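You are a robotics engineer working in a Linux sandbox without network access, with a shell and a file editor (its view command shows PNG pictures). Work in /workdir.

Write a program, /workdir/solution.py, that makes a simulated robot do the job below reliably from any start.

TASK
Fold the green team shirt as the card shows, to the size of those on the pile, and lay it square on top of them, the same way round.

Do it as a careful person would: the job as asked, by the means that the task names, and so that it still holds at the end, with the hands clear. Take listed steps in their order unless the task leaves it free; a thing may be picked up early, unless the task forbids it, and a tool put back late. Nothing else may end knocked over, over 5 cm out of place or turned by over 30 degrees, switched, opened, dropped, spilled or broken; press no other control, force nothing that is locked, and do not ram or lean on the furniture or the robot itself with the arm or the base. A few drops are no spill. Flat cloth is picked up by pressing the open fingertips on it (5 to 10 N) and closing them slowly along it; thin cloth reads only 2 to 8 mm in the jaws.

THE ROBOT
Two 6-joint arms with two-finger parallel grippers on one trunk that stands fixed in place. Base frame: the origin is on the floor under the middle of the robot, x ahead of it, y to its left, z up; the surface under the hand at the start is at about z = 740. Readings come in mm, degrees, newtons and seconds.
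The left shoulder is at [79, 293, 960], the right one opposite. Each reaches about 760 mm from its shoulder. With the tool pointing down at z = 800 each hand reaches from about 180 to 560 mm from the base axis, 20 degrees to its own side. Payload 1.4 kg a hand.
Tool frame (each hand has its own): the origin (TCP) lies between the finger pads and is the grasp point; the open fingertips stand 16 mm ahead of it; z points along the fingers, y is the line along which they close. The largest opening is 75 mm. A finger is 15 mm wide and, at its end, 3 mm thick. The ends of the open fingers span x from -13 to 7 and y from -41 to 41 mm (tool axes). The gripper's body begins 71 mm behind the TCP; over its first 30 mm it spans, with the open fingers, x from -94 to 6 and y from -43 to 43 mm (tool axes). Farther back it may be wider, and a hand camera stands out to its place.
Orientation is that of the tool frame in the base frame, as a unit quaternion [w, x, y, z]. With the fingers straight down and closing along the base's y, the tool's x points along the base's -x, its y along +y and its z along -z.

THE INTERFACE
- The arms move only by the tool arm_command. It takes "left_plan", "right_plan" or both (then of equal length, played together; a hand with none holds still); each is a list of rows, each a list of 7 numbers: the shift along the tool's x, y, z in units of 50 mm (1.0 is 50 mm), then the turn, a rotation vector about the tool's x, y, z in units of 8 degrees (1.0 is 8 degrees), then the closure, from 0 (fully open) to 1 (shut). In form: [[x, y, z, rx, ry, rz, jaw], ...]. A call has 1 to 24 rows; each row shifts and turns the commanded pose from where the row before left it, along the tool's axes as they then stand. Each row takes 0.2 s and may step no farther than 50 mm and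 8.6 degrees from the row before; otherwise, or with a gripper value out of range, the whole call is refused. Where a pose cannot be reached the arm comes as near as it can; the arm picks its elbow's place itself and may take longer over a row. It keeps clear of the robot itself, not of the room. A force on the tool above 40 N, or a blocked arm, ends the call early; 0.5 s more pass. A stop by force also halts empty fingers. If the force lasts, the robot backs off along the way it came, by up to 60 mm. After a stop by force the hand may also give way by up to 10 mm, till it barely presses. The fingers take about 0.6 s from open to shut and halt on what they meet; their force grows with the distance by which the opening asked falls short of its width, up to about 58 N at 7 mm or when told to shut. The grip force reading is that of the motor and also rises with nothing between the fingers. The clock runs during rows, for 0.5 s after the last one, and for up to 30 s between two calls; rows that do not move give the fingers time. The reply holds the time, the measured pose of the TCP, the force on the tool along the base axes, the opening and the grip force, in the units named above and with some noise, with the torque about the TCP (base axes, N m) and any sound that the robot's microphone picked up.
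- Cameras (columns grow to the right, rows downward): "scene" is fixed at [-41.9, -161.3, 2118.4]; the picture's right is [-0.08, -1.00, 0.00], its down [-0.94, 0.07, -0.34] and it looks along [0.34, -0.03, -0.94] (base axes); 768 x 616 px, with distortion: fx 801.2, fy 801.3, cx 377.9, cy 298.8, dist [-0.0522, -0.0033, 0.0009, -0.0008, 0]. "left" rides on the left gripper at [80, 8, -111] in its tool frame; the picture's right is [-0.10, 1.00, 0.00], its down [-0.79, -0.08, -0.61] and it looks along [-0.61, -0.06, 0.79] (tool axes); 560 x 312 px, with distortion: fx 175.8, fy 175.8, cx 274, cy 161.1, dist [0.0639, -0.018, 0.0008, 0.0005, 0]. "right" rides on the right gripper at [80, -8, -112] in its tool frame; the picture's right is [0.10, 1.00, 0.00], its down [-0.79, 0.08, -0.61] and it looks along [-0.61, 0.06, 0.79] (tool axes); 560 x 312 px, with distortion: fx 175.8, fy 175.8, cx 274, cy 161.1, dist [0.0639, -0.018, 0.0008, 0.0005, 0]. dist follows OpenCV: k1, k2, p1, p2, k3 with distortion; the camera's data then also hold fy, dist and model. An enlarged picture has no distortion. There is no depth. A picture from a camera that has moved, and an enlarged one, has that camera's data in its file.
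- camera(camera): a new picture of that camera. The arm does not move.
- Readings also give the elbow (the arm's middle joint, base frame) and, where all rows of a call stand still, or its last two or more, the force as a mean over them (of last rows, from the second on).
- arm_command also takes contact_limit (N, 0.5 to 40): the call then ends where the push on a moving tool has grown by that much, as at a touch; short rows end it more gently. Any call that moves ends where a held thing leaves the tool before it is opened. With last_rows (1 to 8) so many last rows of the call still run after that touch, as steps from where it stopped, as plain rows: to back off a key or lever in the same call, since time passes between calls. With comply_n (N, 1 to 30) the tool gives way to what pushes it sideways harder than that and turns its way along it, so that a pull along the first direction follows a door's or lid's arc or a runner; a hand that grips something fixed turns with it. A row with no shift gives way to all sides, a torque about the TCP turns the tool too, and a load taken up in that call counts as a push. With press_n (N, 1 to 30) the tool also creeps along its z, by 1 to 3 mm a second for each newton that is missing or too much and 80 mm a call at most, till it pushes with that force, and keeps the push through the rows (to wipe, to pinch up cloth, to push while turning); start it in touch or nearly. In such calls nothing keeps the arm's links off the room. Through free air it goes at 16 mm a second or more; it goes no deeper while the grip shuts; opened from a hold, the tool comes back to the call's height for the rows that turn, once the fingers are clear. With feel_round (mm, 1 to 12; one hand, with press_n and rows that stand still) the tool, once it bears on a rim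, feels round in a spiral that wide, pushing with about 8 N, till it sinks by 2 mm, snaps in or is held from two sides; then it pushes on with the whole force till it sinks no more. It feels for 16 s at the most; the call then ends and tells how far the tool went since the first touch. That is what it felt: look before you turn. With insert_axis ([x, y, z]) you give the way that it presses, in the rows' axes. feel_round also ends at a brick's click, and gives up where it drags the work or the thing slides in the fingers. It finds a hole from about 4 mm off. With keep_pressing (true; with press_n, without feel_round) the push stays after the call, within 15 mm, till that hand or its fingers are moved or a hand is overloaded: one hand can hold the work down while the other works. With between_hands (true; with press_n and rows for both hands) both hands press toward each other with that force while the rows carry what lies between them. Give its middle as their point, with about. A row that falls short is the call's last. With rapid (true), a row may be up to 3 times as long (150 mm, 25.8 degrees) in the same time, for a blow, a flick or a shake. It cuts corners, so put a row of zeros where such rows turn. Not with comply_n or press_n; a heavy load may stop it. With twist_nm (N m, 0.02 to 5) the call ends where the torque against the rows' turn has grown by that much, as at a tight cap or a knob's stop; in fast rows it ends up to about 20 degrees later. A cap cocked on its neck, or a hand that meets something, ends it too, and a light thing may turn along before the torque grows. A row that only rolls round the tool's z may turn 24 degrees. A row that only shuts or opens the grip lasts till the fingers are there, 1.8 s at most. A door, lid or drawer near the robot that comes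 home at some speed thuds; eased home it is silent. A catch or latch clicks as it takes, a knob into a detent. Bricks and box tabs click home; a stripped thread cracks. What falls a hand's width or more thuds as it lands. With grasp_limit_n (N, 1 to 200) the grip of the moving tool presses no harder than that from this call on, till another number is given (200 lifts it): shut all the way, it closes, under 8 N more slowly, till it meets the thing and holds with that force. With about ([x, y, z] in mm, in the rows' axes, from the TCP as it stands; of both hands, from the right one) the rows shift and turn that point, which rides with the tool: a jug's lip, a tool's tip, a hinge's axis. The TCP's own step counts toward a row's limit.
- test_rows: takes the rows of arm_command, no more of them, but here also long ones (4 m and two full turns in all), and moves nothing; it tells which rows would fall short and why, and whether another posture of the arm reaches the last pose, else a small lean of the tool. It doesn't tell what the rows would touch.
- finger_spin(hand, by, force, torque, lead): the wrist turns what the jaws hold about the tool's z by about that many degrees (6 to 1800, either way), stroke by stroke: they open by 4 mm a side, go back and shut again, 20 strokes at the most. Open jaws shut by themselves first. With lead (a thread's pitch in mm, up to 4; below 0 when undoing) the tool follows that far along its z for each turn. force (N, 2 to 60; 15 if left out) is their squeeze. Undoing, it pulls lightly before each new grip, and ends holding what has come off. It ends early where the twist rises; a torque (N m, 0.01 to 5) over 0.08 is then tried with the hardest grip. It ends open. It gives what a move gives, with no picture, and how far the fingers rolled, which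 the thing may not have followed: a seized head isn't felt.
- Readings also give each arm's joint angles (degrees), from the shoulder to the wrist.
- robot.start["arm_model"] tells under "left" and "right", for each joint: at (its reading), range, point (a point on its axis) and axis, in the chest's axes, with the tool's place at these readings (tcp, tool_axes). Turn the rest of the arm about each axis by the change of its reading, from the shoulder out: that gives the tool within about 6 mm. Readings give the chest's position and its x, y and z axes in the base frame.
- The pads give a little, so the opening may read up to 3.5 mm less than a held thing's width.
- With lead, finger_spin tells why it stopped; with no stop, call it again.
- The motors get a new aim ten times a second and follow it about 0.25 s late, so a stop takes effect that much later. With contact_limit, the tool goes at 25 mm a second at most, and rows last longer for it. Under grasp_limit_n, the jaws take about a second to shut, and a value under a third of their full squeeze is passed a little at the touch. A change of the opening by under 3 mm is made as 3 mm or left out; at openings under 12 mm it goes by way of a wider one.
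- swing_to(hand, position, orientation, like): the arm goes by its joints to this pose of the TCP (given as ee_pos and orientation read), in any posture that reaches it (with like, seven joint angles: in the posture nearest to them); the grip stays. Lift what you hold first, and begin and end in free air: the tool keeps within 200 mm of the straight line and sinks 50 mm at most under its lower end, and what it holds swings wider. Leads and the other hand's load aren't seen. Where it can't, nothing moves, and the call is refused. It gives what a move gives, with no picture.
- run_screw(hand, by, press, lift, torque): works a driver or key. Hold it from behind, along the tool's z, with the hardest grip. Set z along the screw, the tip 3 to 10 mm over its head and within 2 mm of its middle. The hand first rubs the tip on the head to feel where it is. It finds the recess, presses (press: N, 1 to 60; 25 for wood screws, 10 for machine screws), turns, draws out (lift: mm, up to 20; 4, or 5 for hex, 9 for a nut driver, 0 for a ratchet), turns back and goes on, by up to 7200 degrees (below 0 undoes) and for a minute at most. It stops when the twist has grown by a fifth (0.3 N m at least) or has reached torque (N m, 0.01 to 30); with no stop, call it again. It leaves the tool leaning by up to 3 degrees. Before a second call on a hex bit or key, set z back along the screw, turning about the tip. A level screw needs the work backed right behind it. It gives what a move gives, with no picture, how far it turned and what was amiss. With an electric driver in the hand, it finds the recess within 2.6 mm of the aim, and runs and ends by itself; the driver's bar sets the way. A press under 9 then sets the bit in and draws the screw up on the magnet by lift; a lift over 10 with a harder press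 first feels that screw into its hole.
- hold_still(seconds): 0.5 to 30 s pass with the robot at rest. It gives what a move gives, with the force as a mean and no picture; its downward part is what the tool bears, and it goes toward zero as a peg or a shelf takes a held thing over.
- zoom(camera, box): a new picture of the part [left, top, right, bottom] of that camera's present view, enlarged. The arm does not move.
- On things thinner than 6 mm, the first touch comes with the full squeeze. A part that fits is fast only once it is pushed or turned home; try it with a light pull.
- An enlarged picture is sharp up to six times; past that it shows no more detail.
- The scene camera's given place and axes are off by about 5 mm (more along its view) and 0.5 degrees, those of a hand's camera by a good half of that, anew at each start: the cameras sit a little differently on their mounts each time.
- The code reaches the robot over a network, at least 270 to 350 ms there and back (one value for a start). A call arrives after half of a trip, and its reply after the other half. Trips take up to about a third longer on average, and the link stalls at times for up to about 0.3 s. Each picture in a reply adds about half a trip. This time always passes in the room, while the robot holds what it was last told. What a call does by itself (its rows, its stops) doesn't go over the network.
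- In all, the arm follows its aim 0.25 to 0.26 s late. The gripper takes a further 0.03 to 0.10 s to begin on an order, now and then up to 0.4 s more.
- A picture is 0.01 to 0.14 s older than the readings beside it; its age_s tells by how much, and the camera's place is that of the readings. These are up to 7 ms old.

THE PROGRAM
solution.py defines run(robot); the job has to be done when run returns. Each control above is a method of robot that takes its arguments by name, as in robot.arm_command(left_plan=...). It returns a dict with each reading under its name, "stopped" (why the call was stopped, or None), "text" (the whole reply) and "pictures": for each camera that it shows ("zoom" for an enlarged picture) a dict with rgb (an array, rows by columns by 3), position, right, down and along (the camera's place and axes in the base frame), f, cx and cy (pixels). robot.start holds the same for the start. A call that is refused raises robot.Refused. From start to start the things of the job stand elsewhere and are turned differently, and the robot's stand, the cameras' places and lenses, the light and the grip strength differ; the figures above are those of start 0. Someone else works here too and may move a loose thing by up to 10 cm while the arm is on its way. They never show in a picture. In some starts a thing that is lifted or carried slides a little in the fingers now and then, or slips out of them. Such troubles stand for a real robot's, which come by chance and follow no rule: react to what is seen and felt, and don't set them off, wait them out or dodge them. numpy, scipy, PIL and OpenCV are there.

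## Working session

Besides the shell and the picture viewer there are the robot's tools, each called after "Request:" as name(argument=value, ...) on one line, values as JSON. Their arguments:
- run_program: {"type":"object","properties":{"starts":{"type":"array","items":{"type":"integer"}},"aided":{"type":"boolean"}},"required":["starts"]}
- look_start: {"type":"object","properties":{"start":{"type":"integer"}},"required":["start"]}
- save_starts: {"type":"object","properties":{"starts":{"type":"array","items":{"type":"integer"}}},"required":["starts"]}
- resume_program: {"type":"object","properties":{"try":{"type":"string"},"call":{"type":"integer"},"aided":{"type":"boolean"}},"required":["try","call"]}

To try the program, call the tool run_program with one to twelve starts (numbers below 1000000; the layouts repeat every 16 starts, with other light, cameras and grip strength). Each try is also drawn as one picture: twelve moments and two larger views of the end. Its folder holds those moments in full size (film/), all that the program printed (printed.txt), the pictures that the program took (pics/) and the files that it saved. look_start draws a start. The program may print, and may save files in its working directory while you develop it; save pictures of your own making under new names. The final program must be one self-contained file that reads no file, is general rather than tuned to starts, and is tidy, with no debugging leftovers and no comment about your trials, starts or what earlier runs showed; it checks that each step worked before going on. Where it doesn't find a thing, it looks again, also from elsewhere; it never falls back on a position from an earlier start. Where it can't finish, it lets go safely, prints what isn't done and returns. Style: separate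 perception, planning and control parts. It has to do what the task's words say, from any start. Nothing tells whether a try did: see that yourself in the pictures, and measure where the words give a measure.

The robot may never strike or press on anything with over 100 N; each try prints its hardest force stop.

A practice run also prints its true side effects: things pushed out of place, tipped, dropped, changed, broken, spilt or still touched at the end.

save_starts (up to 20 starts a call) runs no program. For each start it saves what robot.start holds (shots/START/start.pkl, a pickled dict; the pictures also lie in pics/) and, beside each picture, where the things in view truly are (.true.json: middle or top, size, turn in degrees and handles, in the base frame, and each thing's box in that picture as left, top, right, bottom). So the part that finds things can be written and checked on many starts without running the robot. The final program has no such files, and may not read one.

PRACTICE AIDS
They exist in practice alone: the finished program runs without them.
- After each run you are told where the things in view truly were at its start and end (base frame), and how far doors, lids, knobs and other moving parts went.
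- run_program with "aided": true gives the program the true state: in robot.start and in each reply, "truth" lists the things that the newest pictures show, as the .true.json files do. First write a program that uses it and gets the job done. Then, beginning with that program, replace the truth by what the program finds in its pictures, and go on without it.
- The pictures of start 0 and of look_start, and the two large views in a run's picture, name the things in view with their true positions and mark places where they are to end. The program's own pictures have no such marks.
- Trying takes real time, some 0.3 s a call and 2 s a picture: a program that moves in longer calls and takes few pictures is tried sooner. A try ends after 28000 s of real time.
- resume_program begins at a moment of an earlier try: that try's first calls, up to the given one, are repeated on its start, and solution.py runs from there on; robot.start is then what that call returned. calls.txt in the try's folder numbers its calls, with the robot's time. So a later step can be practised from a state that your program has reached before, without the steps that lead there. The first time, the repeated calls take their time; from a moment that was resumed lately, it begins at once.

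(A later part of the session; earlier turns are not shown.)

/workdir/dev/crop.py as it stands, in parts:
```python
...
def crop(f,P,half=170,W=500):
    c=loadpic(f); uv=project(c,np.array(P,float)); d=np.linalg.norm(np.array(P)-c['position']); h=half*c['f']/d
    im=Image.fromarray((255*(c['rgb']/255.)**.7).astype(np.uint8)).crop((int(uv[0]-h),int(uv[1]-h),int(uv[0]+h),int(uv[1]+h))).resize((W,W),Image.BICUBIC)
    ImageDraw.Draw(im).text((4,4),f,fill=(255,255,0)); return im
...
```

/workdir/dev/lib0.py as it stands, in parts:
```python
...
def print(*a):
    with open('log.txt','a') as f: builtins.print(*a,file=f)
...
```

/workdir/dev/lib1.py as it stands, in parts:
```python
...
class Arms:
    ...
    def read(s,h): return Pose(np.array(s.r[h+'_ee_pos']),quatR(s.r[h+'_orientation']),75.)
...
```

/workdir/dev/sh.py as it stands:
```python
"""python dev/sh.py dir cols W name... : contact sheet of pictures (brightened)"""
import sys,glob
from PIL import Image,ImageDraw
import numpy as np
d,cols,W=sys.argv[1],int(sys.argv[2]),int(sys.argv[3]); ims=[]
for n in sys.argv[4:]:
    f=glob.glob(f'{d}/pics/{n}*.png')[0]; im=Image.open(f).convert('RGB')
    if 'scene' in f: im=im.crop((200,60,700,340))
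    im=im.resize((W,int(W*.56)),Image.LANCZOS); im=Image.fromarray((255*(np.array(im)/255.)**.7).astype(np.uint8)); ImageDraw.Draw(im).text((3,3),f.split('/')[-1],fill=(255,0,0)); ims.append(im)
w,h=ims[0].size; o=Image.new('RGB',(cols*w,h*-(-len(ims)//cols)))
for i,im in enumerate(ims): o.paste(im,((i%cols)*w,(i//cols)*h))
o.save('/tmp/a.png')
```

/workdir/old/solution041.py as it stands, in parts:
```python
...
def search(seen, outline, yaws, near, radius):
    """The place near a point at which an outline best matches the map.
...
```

View /tmp/a.png

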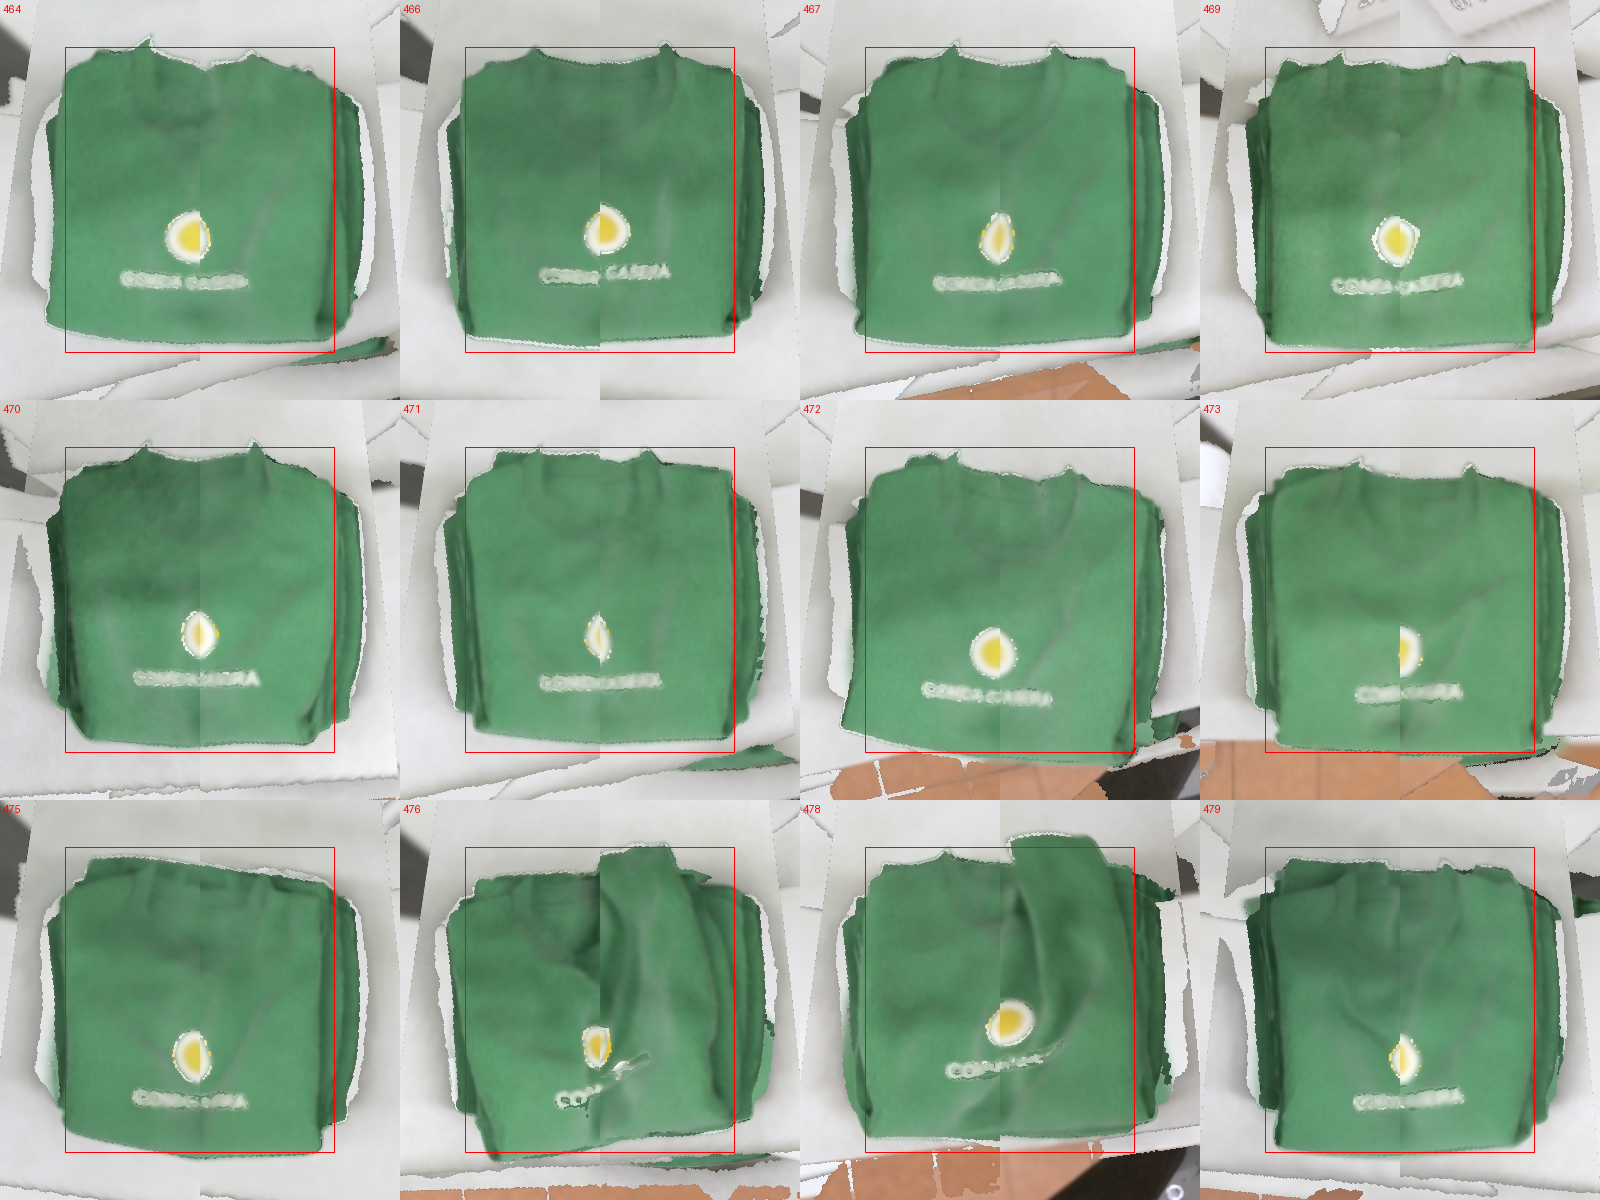

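View /tmp/b.png

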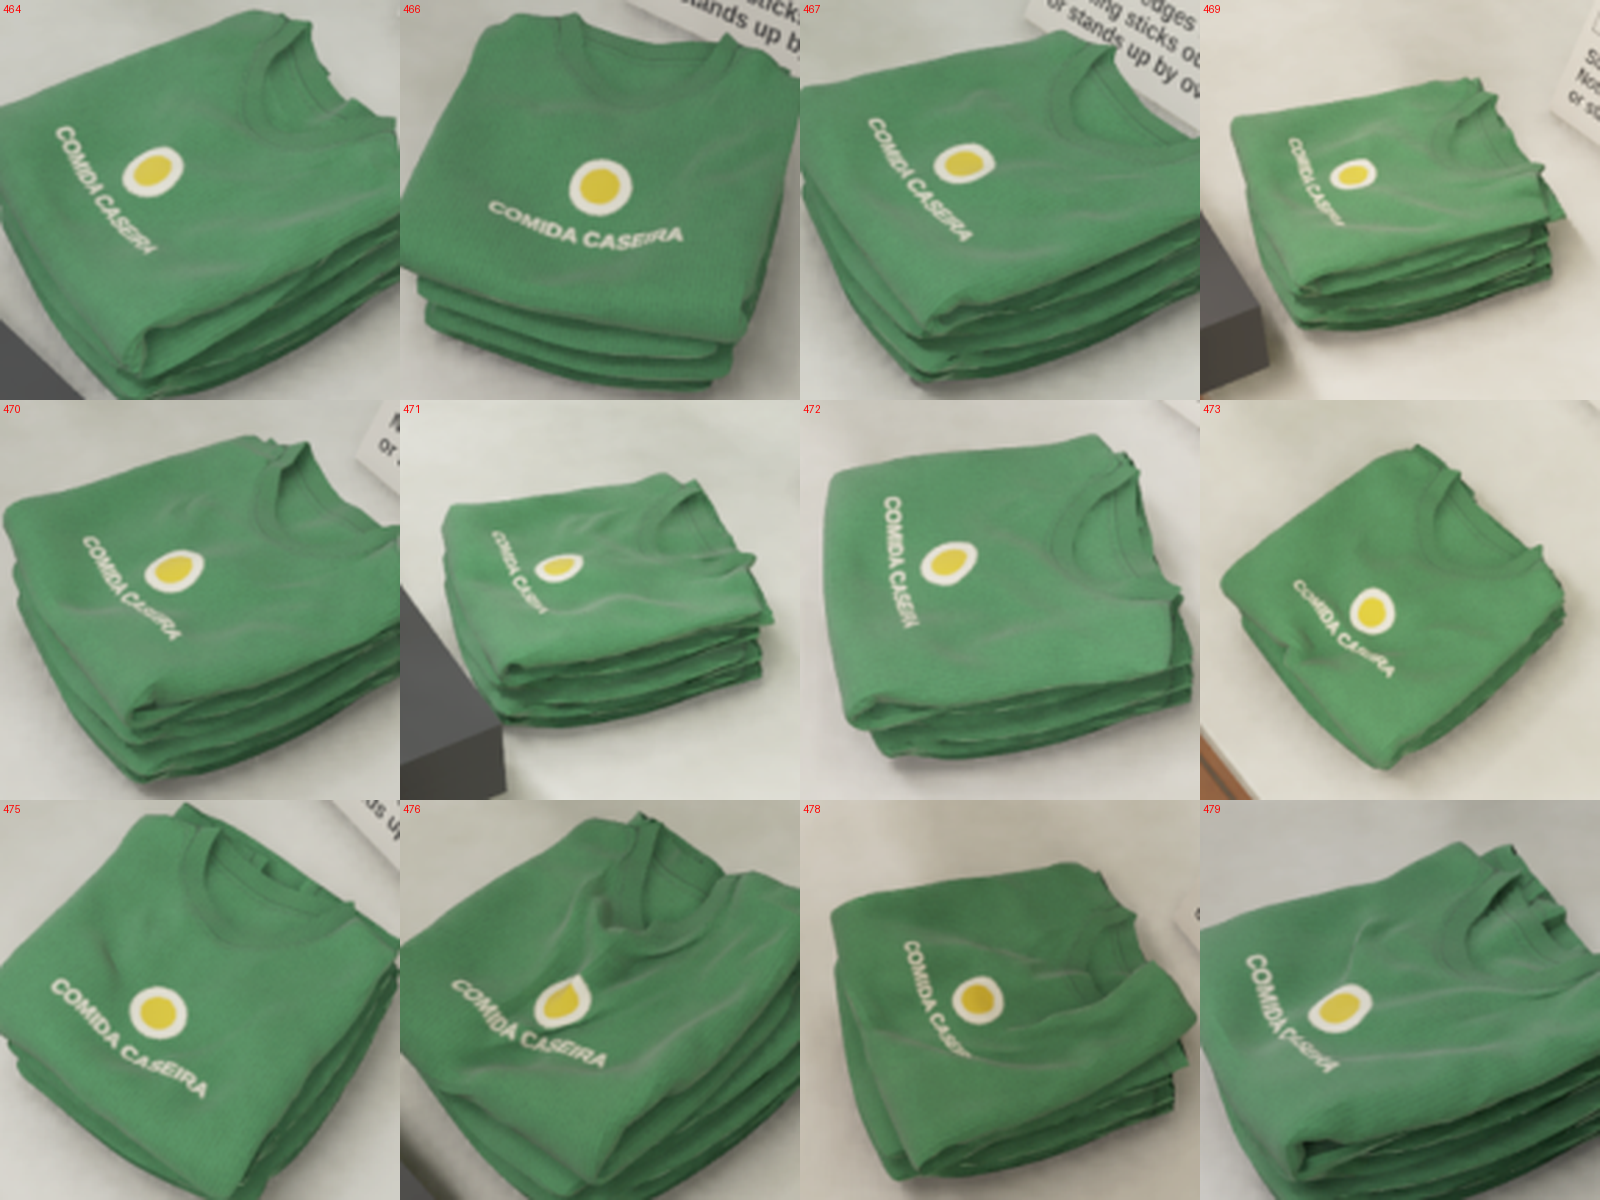

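```bash
cd /workdir; ls runs | sed 's/_start.*//' | uniq -c | tail -22 | paste - - - - - -; for d in runs/034_start* runs/035* runs/036* runs/037*; do echo == $d; grep -E "snap|STAGE|print at" $d/log.txt | grep -v "hem free" | cut -c1-200 | head -4; done; cat dev/x9.py; grep -n "FOLDED\[2\] *[-+]" runs/034_start412/solution.py runs/035*/solution.py runs/036*/solution.py runs/037*/solution.py
```

```text
     12 020	     12 021	     12 022	     12 023	     12 024	     12 025
     12 026	     12 027	     12 028	     12 029	      1 030	      1 031
      1 032	      1 033	     12 034	      1 035	      1 036	      1 037
     12 038	     12 039	      4 040	     12 041		
== runs/034_start412
    print at [-17.9   5.9] -5.5 true [[-123,-99,25],[104,-87,10],[119,77,23],[-115,113,5],[89,0,17]] top 41 [[105,45,16],[88,-28,10],[-77,-32,6],[8,-13,5],[89,0,17]] top 41 {2: (353, -190, 792, -1), 1
  snap seen c156 own [[95,47,15],[78,-26,9],[-87,-33,5],[-1,-12,4],[79,2,16]] top 40 corners [[-131,-100,24],[95,-85,9],[108,80,22],[-127,112,4],[79,2,16]] top 40
    print at [ -38.7 -143.6] -3.9 true [[-122,-101,25],[104,-90,10],[120,76,21],[-114,112,6],[87,-2,19]] top 41 [[106,40,13],[88,-31,9],[-77,-35,6],[8,-15,5],[87,-2,19]] top 41 {2: (329, -335, 792, 0)
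  snap end c167 own [[98,45,12],[80,-26,8],[-85,-31,5],[0,-11,4],[79,3,18]] top 40 corners [[-129,-98,24],[97,-85,9],[111,81,20],[-123,115,5],[79,3,18]] top 40
== runs/034_start413
    print at [-5.8 -3.2] -0.9 true [[-117,-97,14],[85,-111,10],[97,104,11],[-104,117,22],[104,-6,15]] top 33 [[99,16,11],[99,-33,11],[17,36,14],[5,-31,8],[104,-6,15]] top 33 {2: (359, -176, 792, -14),
  snap seen c152 own [[98,13,10],[99,-37,10],[16,31,13],[4,-36,7],[103,-10,14]] top 32 corners [[-116,-104,13],[86,-115,9],[95,100,10],[-107,111,21],[103,-10,14]] top 32
    print at [   6.6 -186.4] 2.2 true [[-117,-99,14],[85,-113,9],[96,102,10],[-104,116,12],[104,-7,15]] top 32 [[99,16,11],[99,-34,11],[17,34,15],[6,-32,8],[104,-7,15]] top 32 {2: (323, -355, 792, -12
  snap end c163 own [[97,11,10],[97,-39,10],[15,30,14],[3,-37,7],[101,-12,14]] top 31 corners [[-120,-103,13],[82,-118,8],[94,97,9],[-106,112,11],[101,-12,14]] top 31
== runs/034_start414
    print at [6.4 9.9] 4.2 true [[-104,-111,11],[102,-101,15],[105,108,6],[-98,114,21],[119,9,14]] top 32 [[115,26,11],[105,-30,8],[13,29,11],[9,-19,9],[119,9,14]] top 32 {2: (364, -173, 792, -6), 1: 
  snap seen c144 own [[118,34,10],[109,-22,7],[16,34,10],[13,-13,8],[122,17,13]] top 31 corners [[-98,-108,10],[108,-93,14],[107,115,5],[-97,118,20],[122,17,13]] top 31
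    print at [ 86.  -77.7] 4.1 true [[-104,-112,10],[100,-104,13],[105,108,6],[-98,115,22],[118,9,11]] top 31 [[115,27,11],[105,-32,8],[13,28,11],[9,-19,8],[118,9,11]] top 31 {2: (432, -266, 792, -5),
  snap end c154 own [[117,41,10],[109,-18,7],[14,38,10],[12,-9,7],[120,23,10]] top 30 corners [[-96,-107,9],[107,-90,12],[104,121,5],[-100,120,21],[120,23,10]] top 30
== runs/034_start415
    print at [-1.7  1.5] 1.3 true [[-107,112,11],[-114,-100,13],[112,-88,7],[114,88,11],[105,0,14]] top 31 [[109,21,11],[115,-30,13],[21,32,13],[10,-36,10],[105,0,14]] top 31 {2: (394, -183, 792, 8), 
  snap seen c156 own [[121,15,10],[127,-37,12],[32,26,12],[22,-42,9],[117,-6,13]] top 30 corners [[-96,105,10],[-102,-107,12],[124,-95,6],[126,82,10],[117,-6,13]] top 30
    print at [ -67.9 -251.6] 7.2 true [[-108,112,11],[-114,-100,12],[112,-89,6],[116,87,9],[105,-1,14]] top 30 [[108,20,10],[114,-31,13],[20,30,13],[10,-37,10],[105,-1,14]] top 30 {2: (363, -444, 792,
  snap end c169 own [[119,10,9],[124,-42,12],[31,21,12],[20,-47,9],[115,-11,13]] top 29 corners [[-95,104,10],[-105,-108,11],[121,-100,5],[127,77,8],[115,-11,13]] top 29
== runs/034_start417
    print at [3.3 5.2] -1.7 true [[-107,114,5],[-117,-102,15],[100,-98,8],[118,90,11],[108,10,18]] top 34 [[111,29,12],[93,-34,9],[0,24,9],[8,-46,10],[108,10,18]] top 34 {2: (377, -181, 792, 1), 1: (3
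  snap seen c146 own [[104,30,11],[88,-33,8],[-6,24,8],[3,-46,9],[102,11,17]] top 33 corners [[-114,113,4],[-122,-103,14],[95,-97,7],[111,90,10],[102,11,17]] top 33
    print at [  69.1 -111. ] 1.6 true [[-106,115,6],[-118,-101,14],[100,-100,7],[117,90,11],[107,9,18]] top 34 [[110,29,12],[93,-35,9],[0,23,9],[7,-47,10],[107,9,18]] top 34 {2: (446, -298, 792, 5), 1
  snap end c158 own [[105,29,11],[90,-35,8],[-5,22,8],[4,-48,9],[103,9,17]] top 33 corners [[-113,111,5],[-121,-105,13],[97,-99,6],[111,91,10],[103,9,17]] top 33
== runs/034_start418
  snap end c195 own [[105,34,17],[119,-17,15],[7,48,12],[11,-25,7],[118,9,12]] top 49 corners [[-96,106,9],[-79,-106,19],[129,-75,3],[112,104,16],[118,9,12]] top 49
== runs/034_start419
    print at [-9.4  5.3] 2.8 true [[-116,-87,22],[108,-86,2],[112,91,10],[-100,100,8],[100,6,10]] top 36 [[99,25,9],[104,-24,11],[-13,21,9],[0,-36,10],[100,6,10]] top 36 {2: (355, -164, 792, -12), 1: 
  snap seen c147 own [[88,29,8],[94,-20,10],[-23,22,8],[-9,-34,9],[89,10,9]] top 35 corners [[-125,-88,21],[100,-82,1],[100,96,9],[-113,100,7],[89,10,9]] top 35
    print at [ 147.5 -208.6] 6.4 true [[-116,-92,22],[105,-94,11],[113,90,10],[-93,106,7],[99,1,8]] top 37 [[99,21,9],[104,-27,10],[-12,17,9],[1,-39,10],[99,1,8]] top 37 {2: (460, -405, 792, -10), 1: 
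  snap end c160 own [[89,27,8],[95,-22,9],[-22,23,8],[-9,-34,9],[90,6,7]] top 36 corners [[-126,-86,21],[95,-89,10],[104,95,9],[-102,111,6],[90,6,7]] top 36
== runs/034_start420
    print at [ 7.5 -0.6] 0.6 true [[-109,-100,21],[115,-99,3],[124,92,3],[-107,105,12],[118,4,8]] top 33 [[118,30,9],[114,-28,11],[16,36,13],[23,-45,10],[118,4,8]] top 33 {2: (365, -174, 792, -14), 1:
  snap seen c161 own [[120,35,8],[116,-23,10],[17,41,12],[24,-40,9],[119,9,7]] top 32 corners [[-107,-96,20],[118,-93,2],[125,97,2],[-105,110,11],[119,9,7]] top 32
    print at [  57.9 -245.5] -12.2 true [[-109,-101,20],[115,-98,2],[124,92,3],[-108,106,13],[116,3,8]] top 32 [[117,30,9],[114,-28,11],[15,36,13],[22,-46,10],[116,3,8]] top 32 {2: (354, -424, 792, -2
  snap end c174 own [[118,33,8],[115,-24,10],[16,40,12],[23,-42,9],[117,7,7]] top 31 corners [[-108,-97,19],[116,-95,1],[125,96,2],[-107,109,12],[117,7,7]] top 31
== runs/034_start422
    print at [ 7.5 -4.9] 0.2 true [[-105,-104,6],[116,-89,10],[124,96,9],[-102,113,17],[113,-2,16]] top 33 [[112,37,17],[108,-35,13],[9,31,11],[10,-29,7],[113,-2,16]] top 33 {2: (384, -193, 792, -2), 
  snap seen c169 own [[115,39,16],[112,-33,12],[12,33,10],[13,-27,6],[116,0,15]] top 32 corners [[-102,-103,5],[120,-87,9],[126,99,8],[-100,113,16],[116,0,15]] top 32
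    print at [  46.8 -270.8] 3.5 true [[-102,112,17],[-107,-104,4],[116,-91,9],[124,95,9],[112,-6,17]] top 33 [[112,35,18],[108,-37,12],[10,30,10],[9,-30,6],[112,-6,17]] top 33 {2: (410, -462, 792, 1)
  snap end c182 own [[113,35,17],[110,-37,11],[11,30,9],[11,-30,5],[113,-6,16]] top 32 corners [[-101,112,16],[-105,-104,3],[118,-91,8],[125,95,8],[113,-6,16]] top 32
== runs/034_start425
    print at [-3.1 -2.1] 9.3 true [[-108,104,5],[-90,-117,13],[119,-83,7],[113,86,7],[103,0,19]] top 39 [[92,19,14],[110,-14,16],[-1,46,14],[-1,-30,9],[103,0,19]] top 39 {2: (357, -179, 792, 0), 1: (3
  snap seen c146 own [[88,20,13],[107,-12,15],[-5,46,13],[-4,-30,8],[100,2,18]] top 38 corners [[-113,102,4],[-91,-119,12],[117,-81,6],[108,88,6],[100,2,18]] top 38
  snap end c174 own [[146,-131,12],[165,-162,15],[52,-108,13],[57,-184,8],[159,-148,18]] top 36 corners [[-58,-56,5],[-28,-277,9],[179,-232,7],[164,-61,6],[159,-148,18]] top 36
== runs/034_start426
    print at [24.6  9.9] 15.3 true [[-95,103,12],[-82,-108,16],[126,-83,20],[113,103,6],[129,7,6]] top 52 [[113,17,11],[103,-30,10],[27,16,11],[16,-39,10],[129,7,6]] top 52 {2: (386, -208, 792, 0), 1:
  snap seen c160 own [[117,17,10],[107,-30,9],[31,17,10],[20,-38,9],[133,7,5]] top 51 corners [[-91,104,11],[-78,-107,15],[130,-83,19],[117,103,5],[133,7,5]] top 51
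    print at [   5.1 -136. ] 16.9 true [[-95,103,11],[-87,-106,22],[125,-86,22],[114,102,6],[128,5,5]] top 45 [[114,16,11],[104,-30,10],[27,17,10],[16,-40,10],[128,5,5]] top 45 {2: (366, -350, 792, 3)
  snap end c171 own [[116,24,9],[107,-23,8],[29,22,8],[19,-34,8],[131,13,3]] top 43 corners [[-94,106,9],[-82,-102,20],[129,-78,20],[114,110,4],[131,13,3]] top 43
== runs/034_start427
    print at [9.9 1.1] -1.6 true [[-94,109,6],[-107,-92,26],[121,-101,7],[128,87,13],[110,-4,10]] top 40 [[125,19,10],[119,-42,11],[-7,42,16],[21,-35,9],[110,-4,10]] top 40 {2: (384, -196, 792, 8), 1:
  snap seen c154 own [[128,18,9],[123,-43,10],[-4,41,15],[25,-37,8],[114,-6,9]] top 39 corners [[-91,107,5],[-103,-94,25],[125,-102,6],[131,86,12],[114,-6,9]] top 39
    print at [ -27.7 -342. ] 19.8 true [[-94,109,7],[-108,-94,24],[120,-101,6],[127,86,11],[111,-5,10]] top 38 [[124,19,9],[119,-43,11],[-8,42,15],[21,-36,8],[111,-5,10]] top 38 {2: (394, -547, 792, 2
  snap end c167 own [[125,12,8],[119,-50,10],[-7,37,14],[21,-41,7],[112,-12,9]] top 37 corners [[-91,105,6],[-109,-97,23],[120,-109,5],[130,79,10],[112,-12,9]] top 37
== runs/035_start418
== runs/036_start426
== runs/037_start414
_sm=Job.smooth
def smooth(s):
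    V=s.look_at_print(s.pile,0); log('  BEFORE c%d'%D.n,D.truth and local(D.pile,D.truth,'corners')); _sm(s)
Job.smooth=smooth
```

```bash
cd /workdir; for d in runs/02[4-8]_start*; do [ -f $d/log.txt ] && echo "$d smooth=$(grep -c 'def plan_smoothing' $d/solution.py) $(grep -E 'print at' $d/log.txt | head -1 | sed 's/{.*//' | cut -c1-190)"; done; python dev/sh.py runs/041_start476 3 560 $(ls runs/041_start476/pics | grep png | tail -9 | cut -c1-3); cp /tmp/a.png /tmp/c.png;  python dev/sh.py runs/041_start478 3 560 $(ls runs/041_start478/pics | grep png | tail -9 | head -6| cut -c1-3); python -c "
from PIL import Image
a=Image.open('/tmp/c.png').crop((0,0,1680,626));b=Image.open('/tmp/a.png');o=Image.new('RGB',(1680,1252));o.paste(a,(0,0));o.paste(b,(0,626));o.save('/tmp/c.png')"
```

```text
runs/024_start320 smooth=0     print at [10.2  6.5] 2.2 true [[-107,-97,28],[115,-99,5],[101,136,-9],[-119,106,18],[126,15,-6]] top 36 [[92,104,3],[80,-35,5],[36,19,23],[65,27,9],[126,15,-6]] top 36 
runs/024_start321 smooth=0     print at [-3.  -3.7] -0.4 true [[-122,103,27],[-112,-95,28],[104,-112,1],[100,117,13],[116,4,2]] top 36 [[94,80,11],[88,-36,5],[45,26,14],[32,-12,15],[116,4,2]] top 36 
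runs/024_start323 smooth=0     print at [-9.7  0.4] 1.9 true [[-113,-109,30],[91,-122,-8],[92,118,4],[-118,98,14],[113,9,2]] top 34 [[109,74,7],[82,-48,7],[37,-4,9],[42,28,12],[113,9,2]] top 34 
runs/024_start324 smooth=0     print at [ 7.6 -5.7] -0.1 true [[-111,-96,25],[109,-112,-3],[100,125,7],[-119,98,21],[123,2,-2]] top 36 [[99,90,8],[90,-63,7],[47,19,11],[46,-13,19],[123,2,-2]] top 36 
runs/024_start325 smooth=0     print at [-12.2   5.6] 4.4 true [[-93,-100,15],[132,-87,4],[137,80,-9],[-96,107,15],[107,6,19]] top 35 [[138,18,1],[136,-20,1],[6,35,12],[9,-41,10],[107,6,19]] top 35 
runs/024_start326 smooth=0     print at [ 1.6 -3. ] -0.8 true [[-110,-99,23],[101,-112,3],[99,136,-2],[-121,94,14],[121,1,0]] top 37 [[81,131,-48],[98,-39,2],[45,21,11],[77,6,8],[121,1,0]] top 37 
runs/024_start327 smooth=0     print at [ -4.  -20.1] -3.1 true [[-99,-103,19],[128,-93,7],[130,82,11],[-94,98,20],[117,-7,17]] top 38 [[129,12,15],[131,-35,9],[7,-5,8],[14,-36,9],[117,-7,17]] top 38 
runs/024_start328 smooth=0     print at [-1.4 -7.2] -2.5 true [[-123,-97,12],[97,-119,4],[102,117,6],[-121,109,19],[118,-7,2]] top 34 [[86,78,13],[87,-87,8],[43,21,14],[41,-1,5],[118,-7,2]] top 34 
runs/024_start329 smooth=0     print at [0.8 1.1] -2.9 true [[-91,-102,23],[126,-94,-3],[143,84,-6],[-87,114,7],[114,6,20]] top 39 [[121,18,23],[128,-26,13],[4,52,14],[3,-43,14],[114,6,20]] top 39 
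runs/024_start330 smooth=0     print at [-1.6 -1.3] 0.2 true [[-118,97,22],[-115,-98,24],[111,-98,6],[97,118,3],[118,8,1]] top 34 [[104,73,7],[83,-55,7],[37,23,16],[32,-7,9],[118,8,1]] top 34 
runs/024_start332 smooth=0     print at [8.  4.9] -1.0 true [[-95,-96,24],[115,-97,9],[125,101,6],[-69,107,18],[128,9,24]] top 38 [[131,18,15],[123,-19,18],[16,18,9],[29,-48,9],[128,9,24]] top 38 
runs/024_start334 smooth=0     print at [-19.8  -1.7] 5.8 true [[-105,-110,16],[119,-84,12],[114,100,12],[-123,96,7],[99,-2,9]] top 36 [[109,25,10],[110,-19,11],[10,46,15],[-11,-38,8],[99,-2,9]] top 36 
runs/025_start336 smooth=0     print at [25.4  9.8] -7.9 true [[-85,-86,12],[136,-89,-10],[151,83,-26],[-52,137,6],[91,3,22]] top 48 [[152,33,5],[143,-41,3],[48,35,9],[30,-22,6],[91,3,22]] top 48 
runs/025_start337 smooth=0     print at [ 8.  -6.5] 3.9 true [[-102,103,11],[-104,-121,12],[114,-95,6],[109,87,7],[102,-10,12]] top 45 [[104,23,12],[106,-34,11],[9,19,13],[16,-25,11],[102,-10,12]] top 45 
runs/025_start338 smooth=0     print at [-3.3 -0.1] -6.0 true [[-98,117,7],[-118,-93,17],[105,-92,5],[125,83,3],[108,-5,20]] top 39 [[115,27,19],[102,-36,14],[22,-9,9],[13,-33,10],[108,-5,20]] top 39 
runs/025_start339 smooth=0     print at [22.5  1.3] -7.1 true [[-93,-82,20],[112,-103,11],[137,104,13],[-74,121,5],[133,-1,4]] top 39 [[138,16,-6],[119,-20,10],[9,11,17],[29,-29,10],[133,-1,4]] top 39 
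runs/025_start340 smooth=0     print at [-2.1 -2.8] -1.7 true [[-107,-98,11],[126,-65,2],[102,110,13],[-91,118,18],[105,-9,19]] top 52 [[109,20,13],[106,-29,19],[6,39,13],[20,-24,9],[105,-9,19]] top 52 
runs/025_start341 smooth=0     print at [10.4  0.5] 3.9 true [[-75,-105,14],[140,-77,-12],[138,90,-7],[-90,100,11],[86,-1,27]] top 64 [[132,30,9],[140,-28,-4],[35,46,26],[44,-24,10],[86,-1,27]] top 64 
runs/025_start342 smooth=0     print at [ 7.5 -6.4] 3.6 true [[-99,100,7],[-94,-117,4],[117,-105,12],[105,113,6],[111,-5,15]] top 37 [[108,31,11],[114,-12,11],[35,29,12],[25,-20,9],[111,-5,15]] top 37 
runs/025_start343 smooth=0     print at [36.3 -7.5] 2.9 true [[-88,-111,7],[132,-94,-5],[139,87,2],[-93,105,15],[120,4,8]] top 38 [[121,22,8],[138,-38,-4],[30,24,10],[14,-36,10],[120,4,8]] top 38 
runs/025_start344 smooth=0     print at [ 4.8 -3. ] -0.9 true [[-105,-108,15],[103,-101,29],[102,101,24],[-91,116,17],[67,-5,22]] top 53 [[98,14,13],[102,-33,26],[16,36,12],[7,-21,5],[67,-5,22]] top 53 
runs/025_start345 smooth=0     print at [ 3.1 -1.7] -1.4 true [[-99,-108,28],[102,-107,5],[120,94,9],[-100,114,11],[84,-5,34]] top 48 [[106,47,18],[107,-51,17],[12,19,14],[6,-24,8],[84,-5,34]] top 48 
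runs/025_start346 smooth=0     print at [-0.7 -1.2] 0.6 true [[-103,118,7],[-107,-111,14],[103,-105,13],[122,104,-1],[106,6,18]] top 47 [[113,44,12],[104,-21,17],[21,26,10],[11,-17,5],[106,6,18]] top 47 
runs/025_start347 smooth=0     print at [4.5 5.8] -4.0 true [[-71,105,9],[-112,-97,13],[102,-104,4],[134,72,13],[95,-18,25]] top 41 [[114,6,23],[94,-51,33],[11,19,17],[6,-6,5],[95,-18,25]] top 41 
runs/026_start352 smooth=0     print at [-7.7 11.9] 3.7 true [[-117,-114,13],[96,-95,9],[101,93,11],[-108,109,7],[95,17,2]] top 41 [[63,30,22],[83,-26,13],[1,31,11],[-37,-5,5],[95,17,2]] top 41 
runs/026_start353 smooth=0     print at [-5.9 -9.9] 6.7 true [[-84,121,-21],[-45,-103,6],[110,-80,14],[81,98,17],[97,15,2]] top 58 [[83,31,5],[-44,125,-52],[-31,-9,25],[-25,27,11],[97,15,2]] top 58 
runs/026_start354 smooth=0     print at [-7.2  2.3] -8.1 true [[-98,125,6],[-127,-78,10],[84,-103,15],[122,91,8],[99,-13,17]] top 38 [[110,23,17],[93,-59,23],[22,18,10],[7,-29,11],[99,-13,17]] top 38 
runs/026_start355 smooth=0     print at [11.5 -1.3] -9.8 true [[-81,-90,19],[92,-114,7],[125,104,14],[-95,121,27],[117,-11,2]] top 49 [[91,42,5],[-22,79,22],[-21,-24,6],[16,20,1],[117,-11,2]] top 49 
runs/026_start356 smooth=0     print at [-1.1 -0.2] -4.9 true [[-118,-92,20],[95,-103,27],[106,105,22],[-98,120,0],[111,-5,11]] top 33 [[99,30,10],[101,-37,10],[10,40,12],[16,-30,8],[111,-5,11]] top 33 
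runs/026_start357 smooth=0     print at [-8.2 11. ] -0.6 true [[-118,-99,5],[106,-90,11],[122,87,5],[-108,114,-4],[103,19,17]] top 37 [[111,35,17],[99,-36,14],[-3,28,9],[9,-50,10],[103,19,17]] top 37 
runs/026_start358 smooth=0     print at [-1.9  2.8] -1.9 true [[-110,-89,8],[103,-92,23],[101,105,17],[-103,123,10],[109,-6,11]] top 35 [[93,29,9],[106,-45,9],[42,17,8],[4,-18,19],[109,-6,11]] top 35 
runs/026_start359 smooth=0     print at [  0.2 -14.3] 9.1 true [[-100,-114,12],[117,-92,32],[103,93,4],[-122,79,4],[64,-17,28]] top 54 [[99,32,16],[108,-40,24],[-2,36,14],[16,-54,11],[64,-17,28]] top 54 
runs/026_start360 smooth=0     print at [-2.9  4.5] -2.4 true [[-121,-98,10],[93,-107,13],[108,104,7],[-103,126,10],[103,-1,6]] top 31 [[91,21,14],[101,-34,10],[39,33,17],[9,-29,9],[103,-1,6]] top 31 
runs/026_start361 smooth=0     print at [-0.  -3.2] -1.2 true [[-104,-97,15],[97,-102,23],[102,101,9],[-112,118,9],[115,-4,6]] top 38 [[85,11,9],[105,-32,9],[15,40,14],[0,-26,9],[115,-4,6]] top 38 
runs/026_start362 smooth=0     print at [-10.4   4.2] -2.0 true [[-119,-101,13],[89,-107,10],[128,92,7],[-106,127,14],[96,13,19]] top 33 [[108,50,31],[100,-21,13],[14,23,10],[6,-20,10],[96,13,19]] top 33 
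runs/026_start363 smooth=0     print at [ 1.1 -1.5] -2.9 true [[-101,112,12],[-120,-81,13],[101,-99,5],[108,107,13],[115,-3,21]] top 41 [[113,23,19],[102,-17,16],[24,58,14],[26,-40,10],[115,-3,21]] top 41 
runs/027_start368 smooth=1     print at [-1.1 -6. ] 4.7 true [[-105,-114,15],[103,-101,17],[93,109,12],[-120,90,18],[105,2,7]] top 36 [[101,34,14],[104,-43,15],[28,42,14],[21,-39,9],[105,2,7]] top 36 
runs/027_start369 smooth=1     print at [-14.5  -4.2] 4.4 true [[-121,107,6],[-116,-110,16],[115,-90,5],[106,100,7],[98,10,9]] top 35 [[96,38,10],[108,-38,11],[-9,19,18],[-24,-15,5],[98,10,9]] top 35 
runs/027_start370 smooth=1     print at [  0.7 -12. ] 3.3 true [[-100,96,15],[-91,-105,26],[133,-85,3],[128,96,3],[116,-3,7]] top 42 [[127,34,6],[138,-39,1],[22,23,11],[21,-39,10],[116,-3,7]] top 42 
runs/027_start371 smooth=1     print at [-3.4 -1.3] 3.6 true [[-106,-106,13],[107,-98,11],[113,96,3],[-107,110,19],[96,3,24]] top 33 [[109,39,15],[111,-20,15],[-2,25,10],[10,-30,10],[96,3,24]] top 33 
runs/027_start372 smooth=1     print at [-12.1   0.1] -1.6 true [[-126,-107,19],[87,-104,19],[108,94,8],[-113,120,18],[101,0,13]] top 34 [[96,38,10],[95,-41,10],[0,31,10],[-1,-31,8],[101,0,13]] top 34 
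runs/027_start375 smooth=1     print at [ -9.1 -11.1] -2.8 true [[-118,-105,14],[109,-115,-2],[119,84,5],[-105,100,17],[111,-15,11]] top 36 [[114,20,10],[111,-65,15],[8,29,15],[12,-61,10],[111,-15,11]] top 36 
runs/027_start377 smooth=1     print at [46.5 -1.4] 3.9 true [[-48,99,18],[-46,-115,6],[154,-88,0],[141,101,-40],[142,-13,4]] top 45 [[144,47,-31],[143,-17,-13],[42,51,14],[64,-21,7],[142,-13,4]] top 45 
runs/027_start379 smooth=1     print at [25.3 10.6] -2.0 true [[11,116,23],[-4,-82,22],[142,-99,-27],[161,95,-61],[153,-10,-48]] top 61 [[159,33,-57],[156,-33,-51],[91,25,9],[75,-31,8],[153,-10,-48]] top 61 
runs/027_start380 smooth=1     print at [-3.5  5. ] -0.0 true [[-120,-105,13],[96,-101,14],[101,103,20],[-108,111,16],[105,6,14]] top 33 [[117,37,11],[94,-37,19],[-17,15,9],[-1,-32,5],[105,6,14]] top 33 
runs/027_start381 smooth=1     print at [9.9 7.4] -2.0 true [[-83,-99,25],[113,-87,12],[128,100,11],[-93,116,7],[115,8,16]] top 45 [[108,32,10],[94,-23,18],[28,34,10],[14,-27,8],[115,8,16]] top 45 
runs/027_start382 smooth=1     print at [-2.6 -6.6] 0.0 true [[-106,-106,3],[118,-97,2],[121,69,6],[-106,101,15],[112,-8,23]] top 37 [[97,7,14],[115,-37,14],[8,38,13],[-7,-51,9],[112,-8,23]] top 37 
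runs/027_start383 smooth=1     print at [7.8 3.1] 5.7 true [[-98,89,16],[-77,-103,17],[140,-73,-3],[134,95,6],[126,15,13]] top 36 [[130,33,11],[147,-17,-9],[38,49,17],[52,-54,10],[126,15,13]] top 36 
runs/028_start384 smooth=1     print at [-20.8   5.7] -1.0 true [[-124,-100,15],[93,-91,15],[112,90,18],[-116,125,7],[89,-4,13]] top 33 [[102,30,12],[98,-32,10],[7,35,12],[-6,-24,8],[89,-4,13]] top 33 
runs/028_start386 smooth=1     print at [-11.    0.3] 2.7 true [[-110,111,4],[-108,-102,15],[118,-90,10],[120,104,13],[105,5,7]] top 33 [[116,46,12],[117,-30,11],[19,45,11],[11,-47,10],[105,5,7]] top 33 
runs/028_start389 smooth=1     print at [-29.6   6. ] 11.6 true [[-112,-114,11],[112,-82,4],[110,86,13],[-121,102,21],[88,20,14]] top 42 [[87,38,9],[105,-16,12],[-11,31,10],[-15,-33,10],[88,20,14]] top 42 
runs/028_start390 smooth=1     print at [-6.4 -1.5] 1.7 true [[-115,-106,12],[111,-87,15],[118,92,7],[-111,106,15],[88,-6,11]] top 39 [[101,34,9],[108,-19,13],[4,30,11],[8,-33,10],[88,-6,11]] top 39 
runs/028_start391 smooth=1     print at [-8.2 -5.2] 4.8 true [[-92,-109,15],[107,-98,8],[111,91,9],[-113,102,23],[102,0,13]] top 38 [[99,29,18],[121,-27,16],[8,46,14],[-15,-28,6],[102,0,13]] top 38 
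runs/028_start392 smooth=1     print at [1.  3.6] -5.4 true [[-115,-101,13],[88,-114,18],[130,87,3],[-98,116,13],[111,-1,17]] top 31 [[113,26,13],[105,-50,14],[20,22,11],[-11,-9,5],[111,-1,17]] top 31 
runs/028_start393 smooth=1     print at [-18.6  -7.4] -0.3 true [[-115,113,9],[-121,-102,6],[105,-90,10],[98,88,5],[89,-9,13]] top 36 [[86,14,13],[107,-41,12],[-10,46,13],[-11,-30,11],[89,-9,13]] top 36 
runs/028_start394 smooth=1     print at [-15.2  -0.4] 0.0 true [[-119,-107,17],[97,-89,12],[113,80,11],[-112,116,1],[93,-3,27]] top 32 [[105,24,14],[93,-16,15],[-3,32,12],[-2,-26,9],[93,-3,27]] top 32 
runs/028_start395 smooth=1     print at [-18.9   6.7] 3.5 true [[-113,113,18],[-120,-105,15],[108,-91,16],[106,92,21],[93,8,10]] top 32 [[97,37,15],[100,-18,11],[-22,28,13],[-9,-28,8],[93,8,10]] top 32 
runs/028_start397 smooth=1     print at [-11.1   8.5] 1.1 true [[-115,-104,19],[108,-90,13],[116,93,5],[-112,114,12],[102,5,14]] top 33 [[102,30,18],[101,-32,11],[7,46,13],[-3,-2,5],[102,5,14]] top 33 
runs/028_start398 smooth=1     print at [-8.7  2.7] 1.1 true [[-114,-108,16],[95,-104,6],[93,104,10],[-111,109,22],[103,0,13]] top 34 [[96,16,9],[98,-35,15],[3,29,11],[-15,-18,5],[103,0,13]] top 34 
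runs/028_start399 smooth=1     print at [-32.5   2.1] 5.3 true [[-124,89,21],[-110,-101,31],[101,-75,9],[106,109,7],[75,8,6]] top 43 [[102,49,13],[91,-10,11],[-12,37,10],[12,-48,10],[75,8,6]] top 43 
```

View /tmp/c.png

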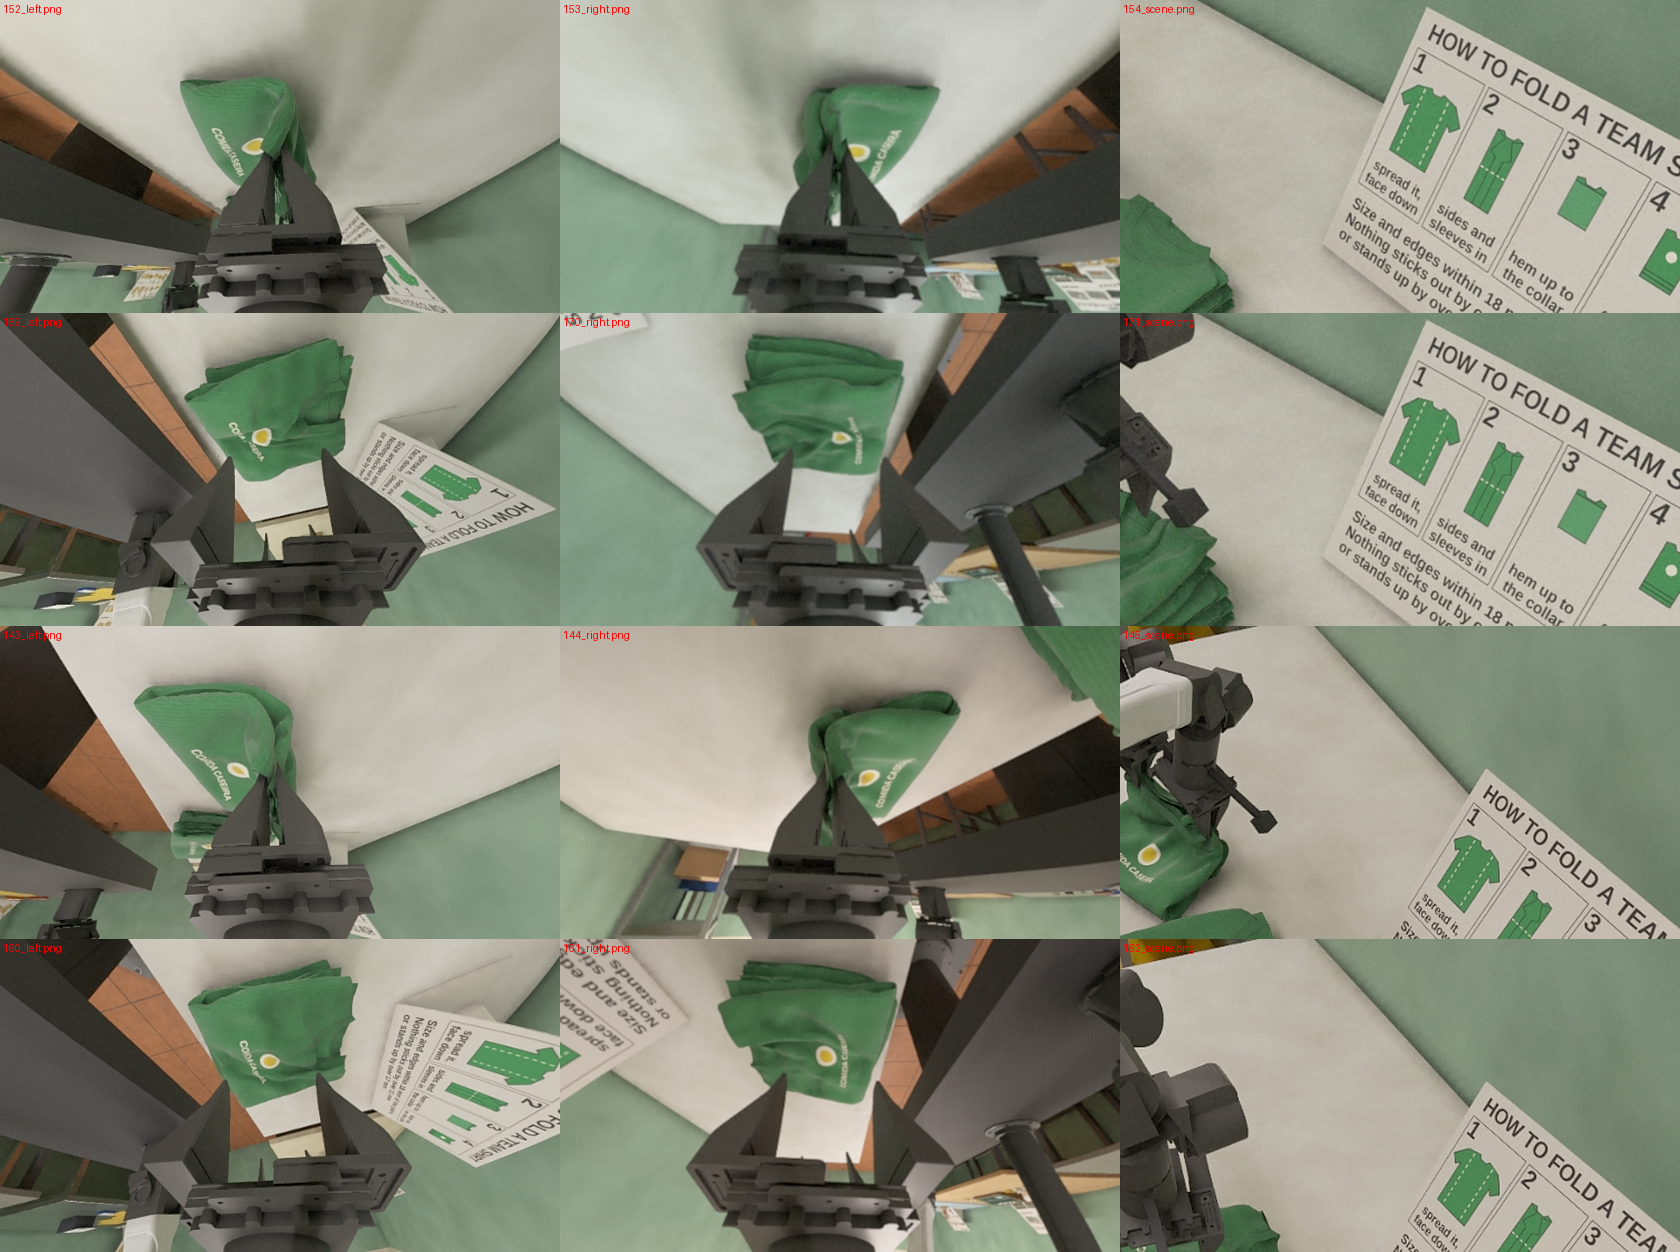

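```bash
cd /workdir; cat > /tmp/w10.py <<'EOF'
import re,glob,numpy as np
G={}; exec(open('/workdir/old/solution041.py').read(),G)
for d in sorted(glob.glob('/workdir/runs/034_start*')+glob.glob('/workdir/runs/028_start*')+glob.glob('/workdir/runs/040_start*')):
    L=open(d+'/log.txt').read().split('\n'); out=[]
    for i,l in enumerate(L):
        if l.startswith('   drag'):
            for m in L[i+1:i+6]:
                r=re.search(r'right n=(\d+).*at=\[(.*?)\] \[(.*?)\] err=\[(.*?)\] F=\[(.*?)\]',m)
                if r and float(r[4].split()[2])>6 and abs(float(r[3].split()[1])+39)<14:
                    p=np.array(r[2].split(),float); a=np.array(r[3].split(),float); A=G['orient'](a)
                    out.append(f"mid {(p+A@[-51,0,-19])[2]-803:.0f} tip {(p+A@[-7,0,16])[2]-803:.0f} heel {(p+A@[-94,0,-55])[2]-803:.0f} roll {a[2]:.0f}"); break
    print(d[-12:],' | '.join(out))
EOF
python /tmp/w10.py
```

```text
028_start384 mid -7 tip -8 heel -6 roll 1 | mid 5 tip 4 heel 8 roll 0
028_start386 mid -9 tip -9 heel -8 roll 1 | mid 2 tip 1 heel 5 roll 2
028_start389 mid -5 tip -5 heel -4 roll 1 | mid 7 tip 6 heel 10 roll 0
028_start390 mid -7 tip -8 heel -6 roll 1 | mid 10 tip 12 heel 9 roll -2
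028_start391 mid -7 tip -7 heel -6 roll 1 | mid 8 tip 6 heel 12 roll -0
028_start392 mid -7 tip -7 heel -6 roll -0 | mid 6 tip 9 heel 4 roll -3
028_start393 mid -8 tip -8 heel -7 roll -1 | mid 6 tip 9 heel 4 roll -2
028_start394 mid -7 tip -8 heel -6 roll 1 | mid 5 tip 4 heel 8 roll 0
028_start395 mid -9 tip -9 heel -8 roll 1 | mid 3 tip 2 heel 6 roll 2
028_start397 mid -8 tip -9 heel -7 roll 1 | mid 4 tip 3 heel 7 roll -0
028_start398 mid -6 tip -6 heel -5 roll -0 | mid 8 tip 13 heel 5 roll -2
028_start399 mid -8 tip -8 heel -7 roll 1 | mid 10 tip 13 heel 8 roll -2
034_start412 mid -8 tip -9 heel -7 roll 0 | mid 4 tip 3 heel 7 roll 0
034_start413 mid -7 tip -8 heel -6 roll 1 | mid 4 tip 2 heel 8 roll -0
034_start414 mid -6 tip -6 heel -5 roll -1 | mid 7 tip 12 heel 4 roll -3
034_start415 mid -10 tip -11 heel -7 roll -2 | mid 4 tip 3 heel 7 roll 1
034_start417 mid -7 tip -8 heel -6 roll -0 | mid 8 tip 10 heel 7 roll -2
034_start418 mid -8 tip -8 heel -7 roll 1 | mid 2 tip 1 heel 5 roll 1
034_start419 mid -7 tip -8 heel -6 roll 0 | mid 8 tip 10 heel 7 roll -2
034_start420 mid -7 tip -8 heel -6 roll -1 | mid 9 tip 11 heel 8 roll -2
034_start422 mid -7 tip -8 heel -6 roll 1 | mid -7 tip -8 heel -6 roll -1 | mid 9 tip 10 heel 9 roll -1
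034_start425 mid -9 tip -10 heel -8 roll -1 | mid 4 tip 6 heel 3 roll -2
034_start426 mid -7 tip -8 heel -6 roll 1 | mid 5 tip 4 heel 8 roll -0
034_start427 mid -8 tip -8 heel -7 roll 1 | mid 3 tip 2 heel 6 roll 2
040_start431 mid -8 tip -9 heel -7 roll 1
040_start437 mid -6 tip -6 heel -5 roll 1
040_start450 mid -9 tip -9 heel -8 roll 2
040_start455 mid -9 tip -10 heel -8 roll 1
```

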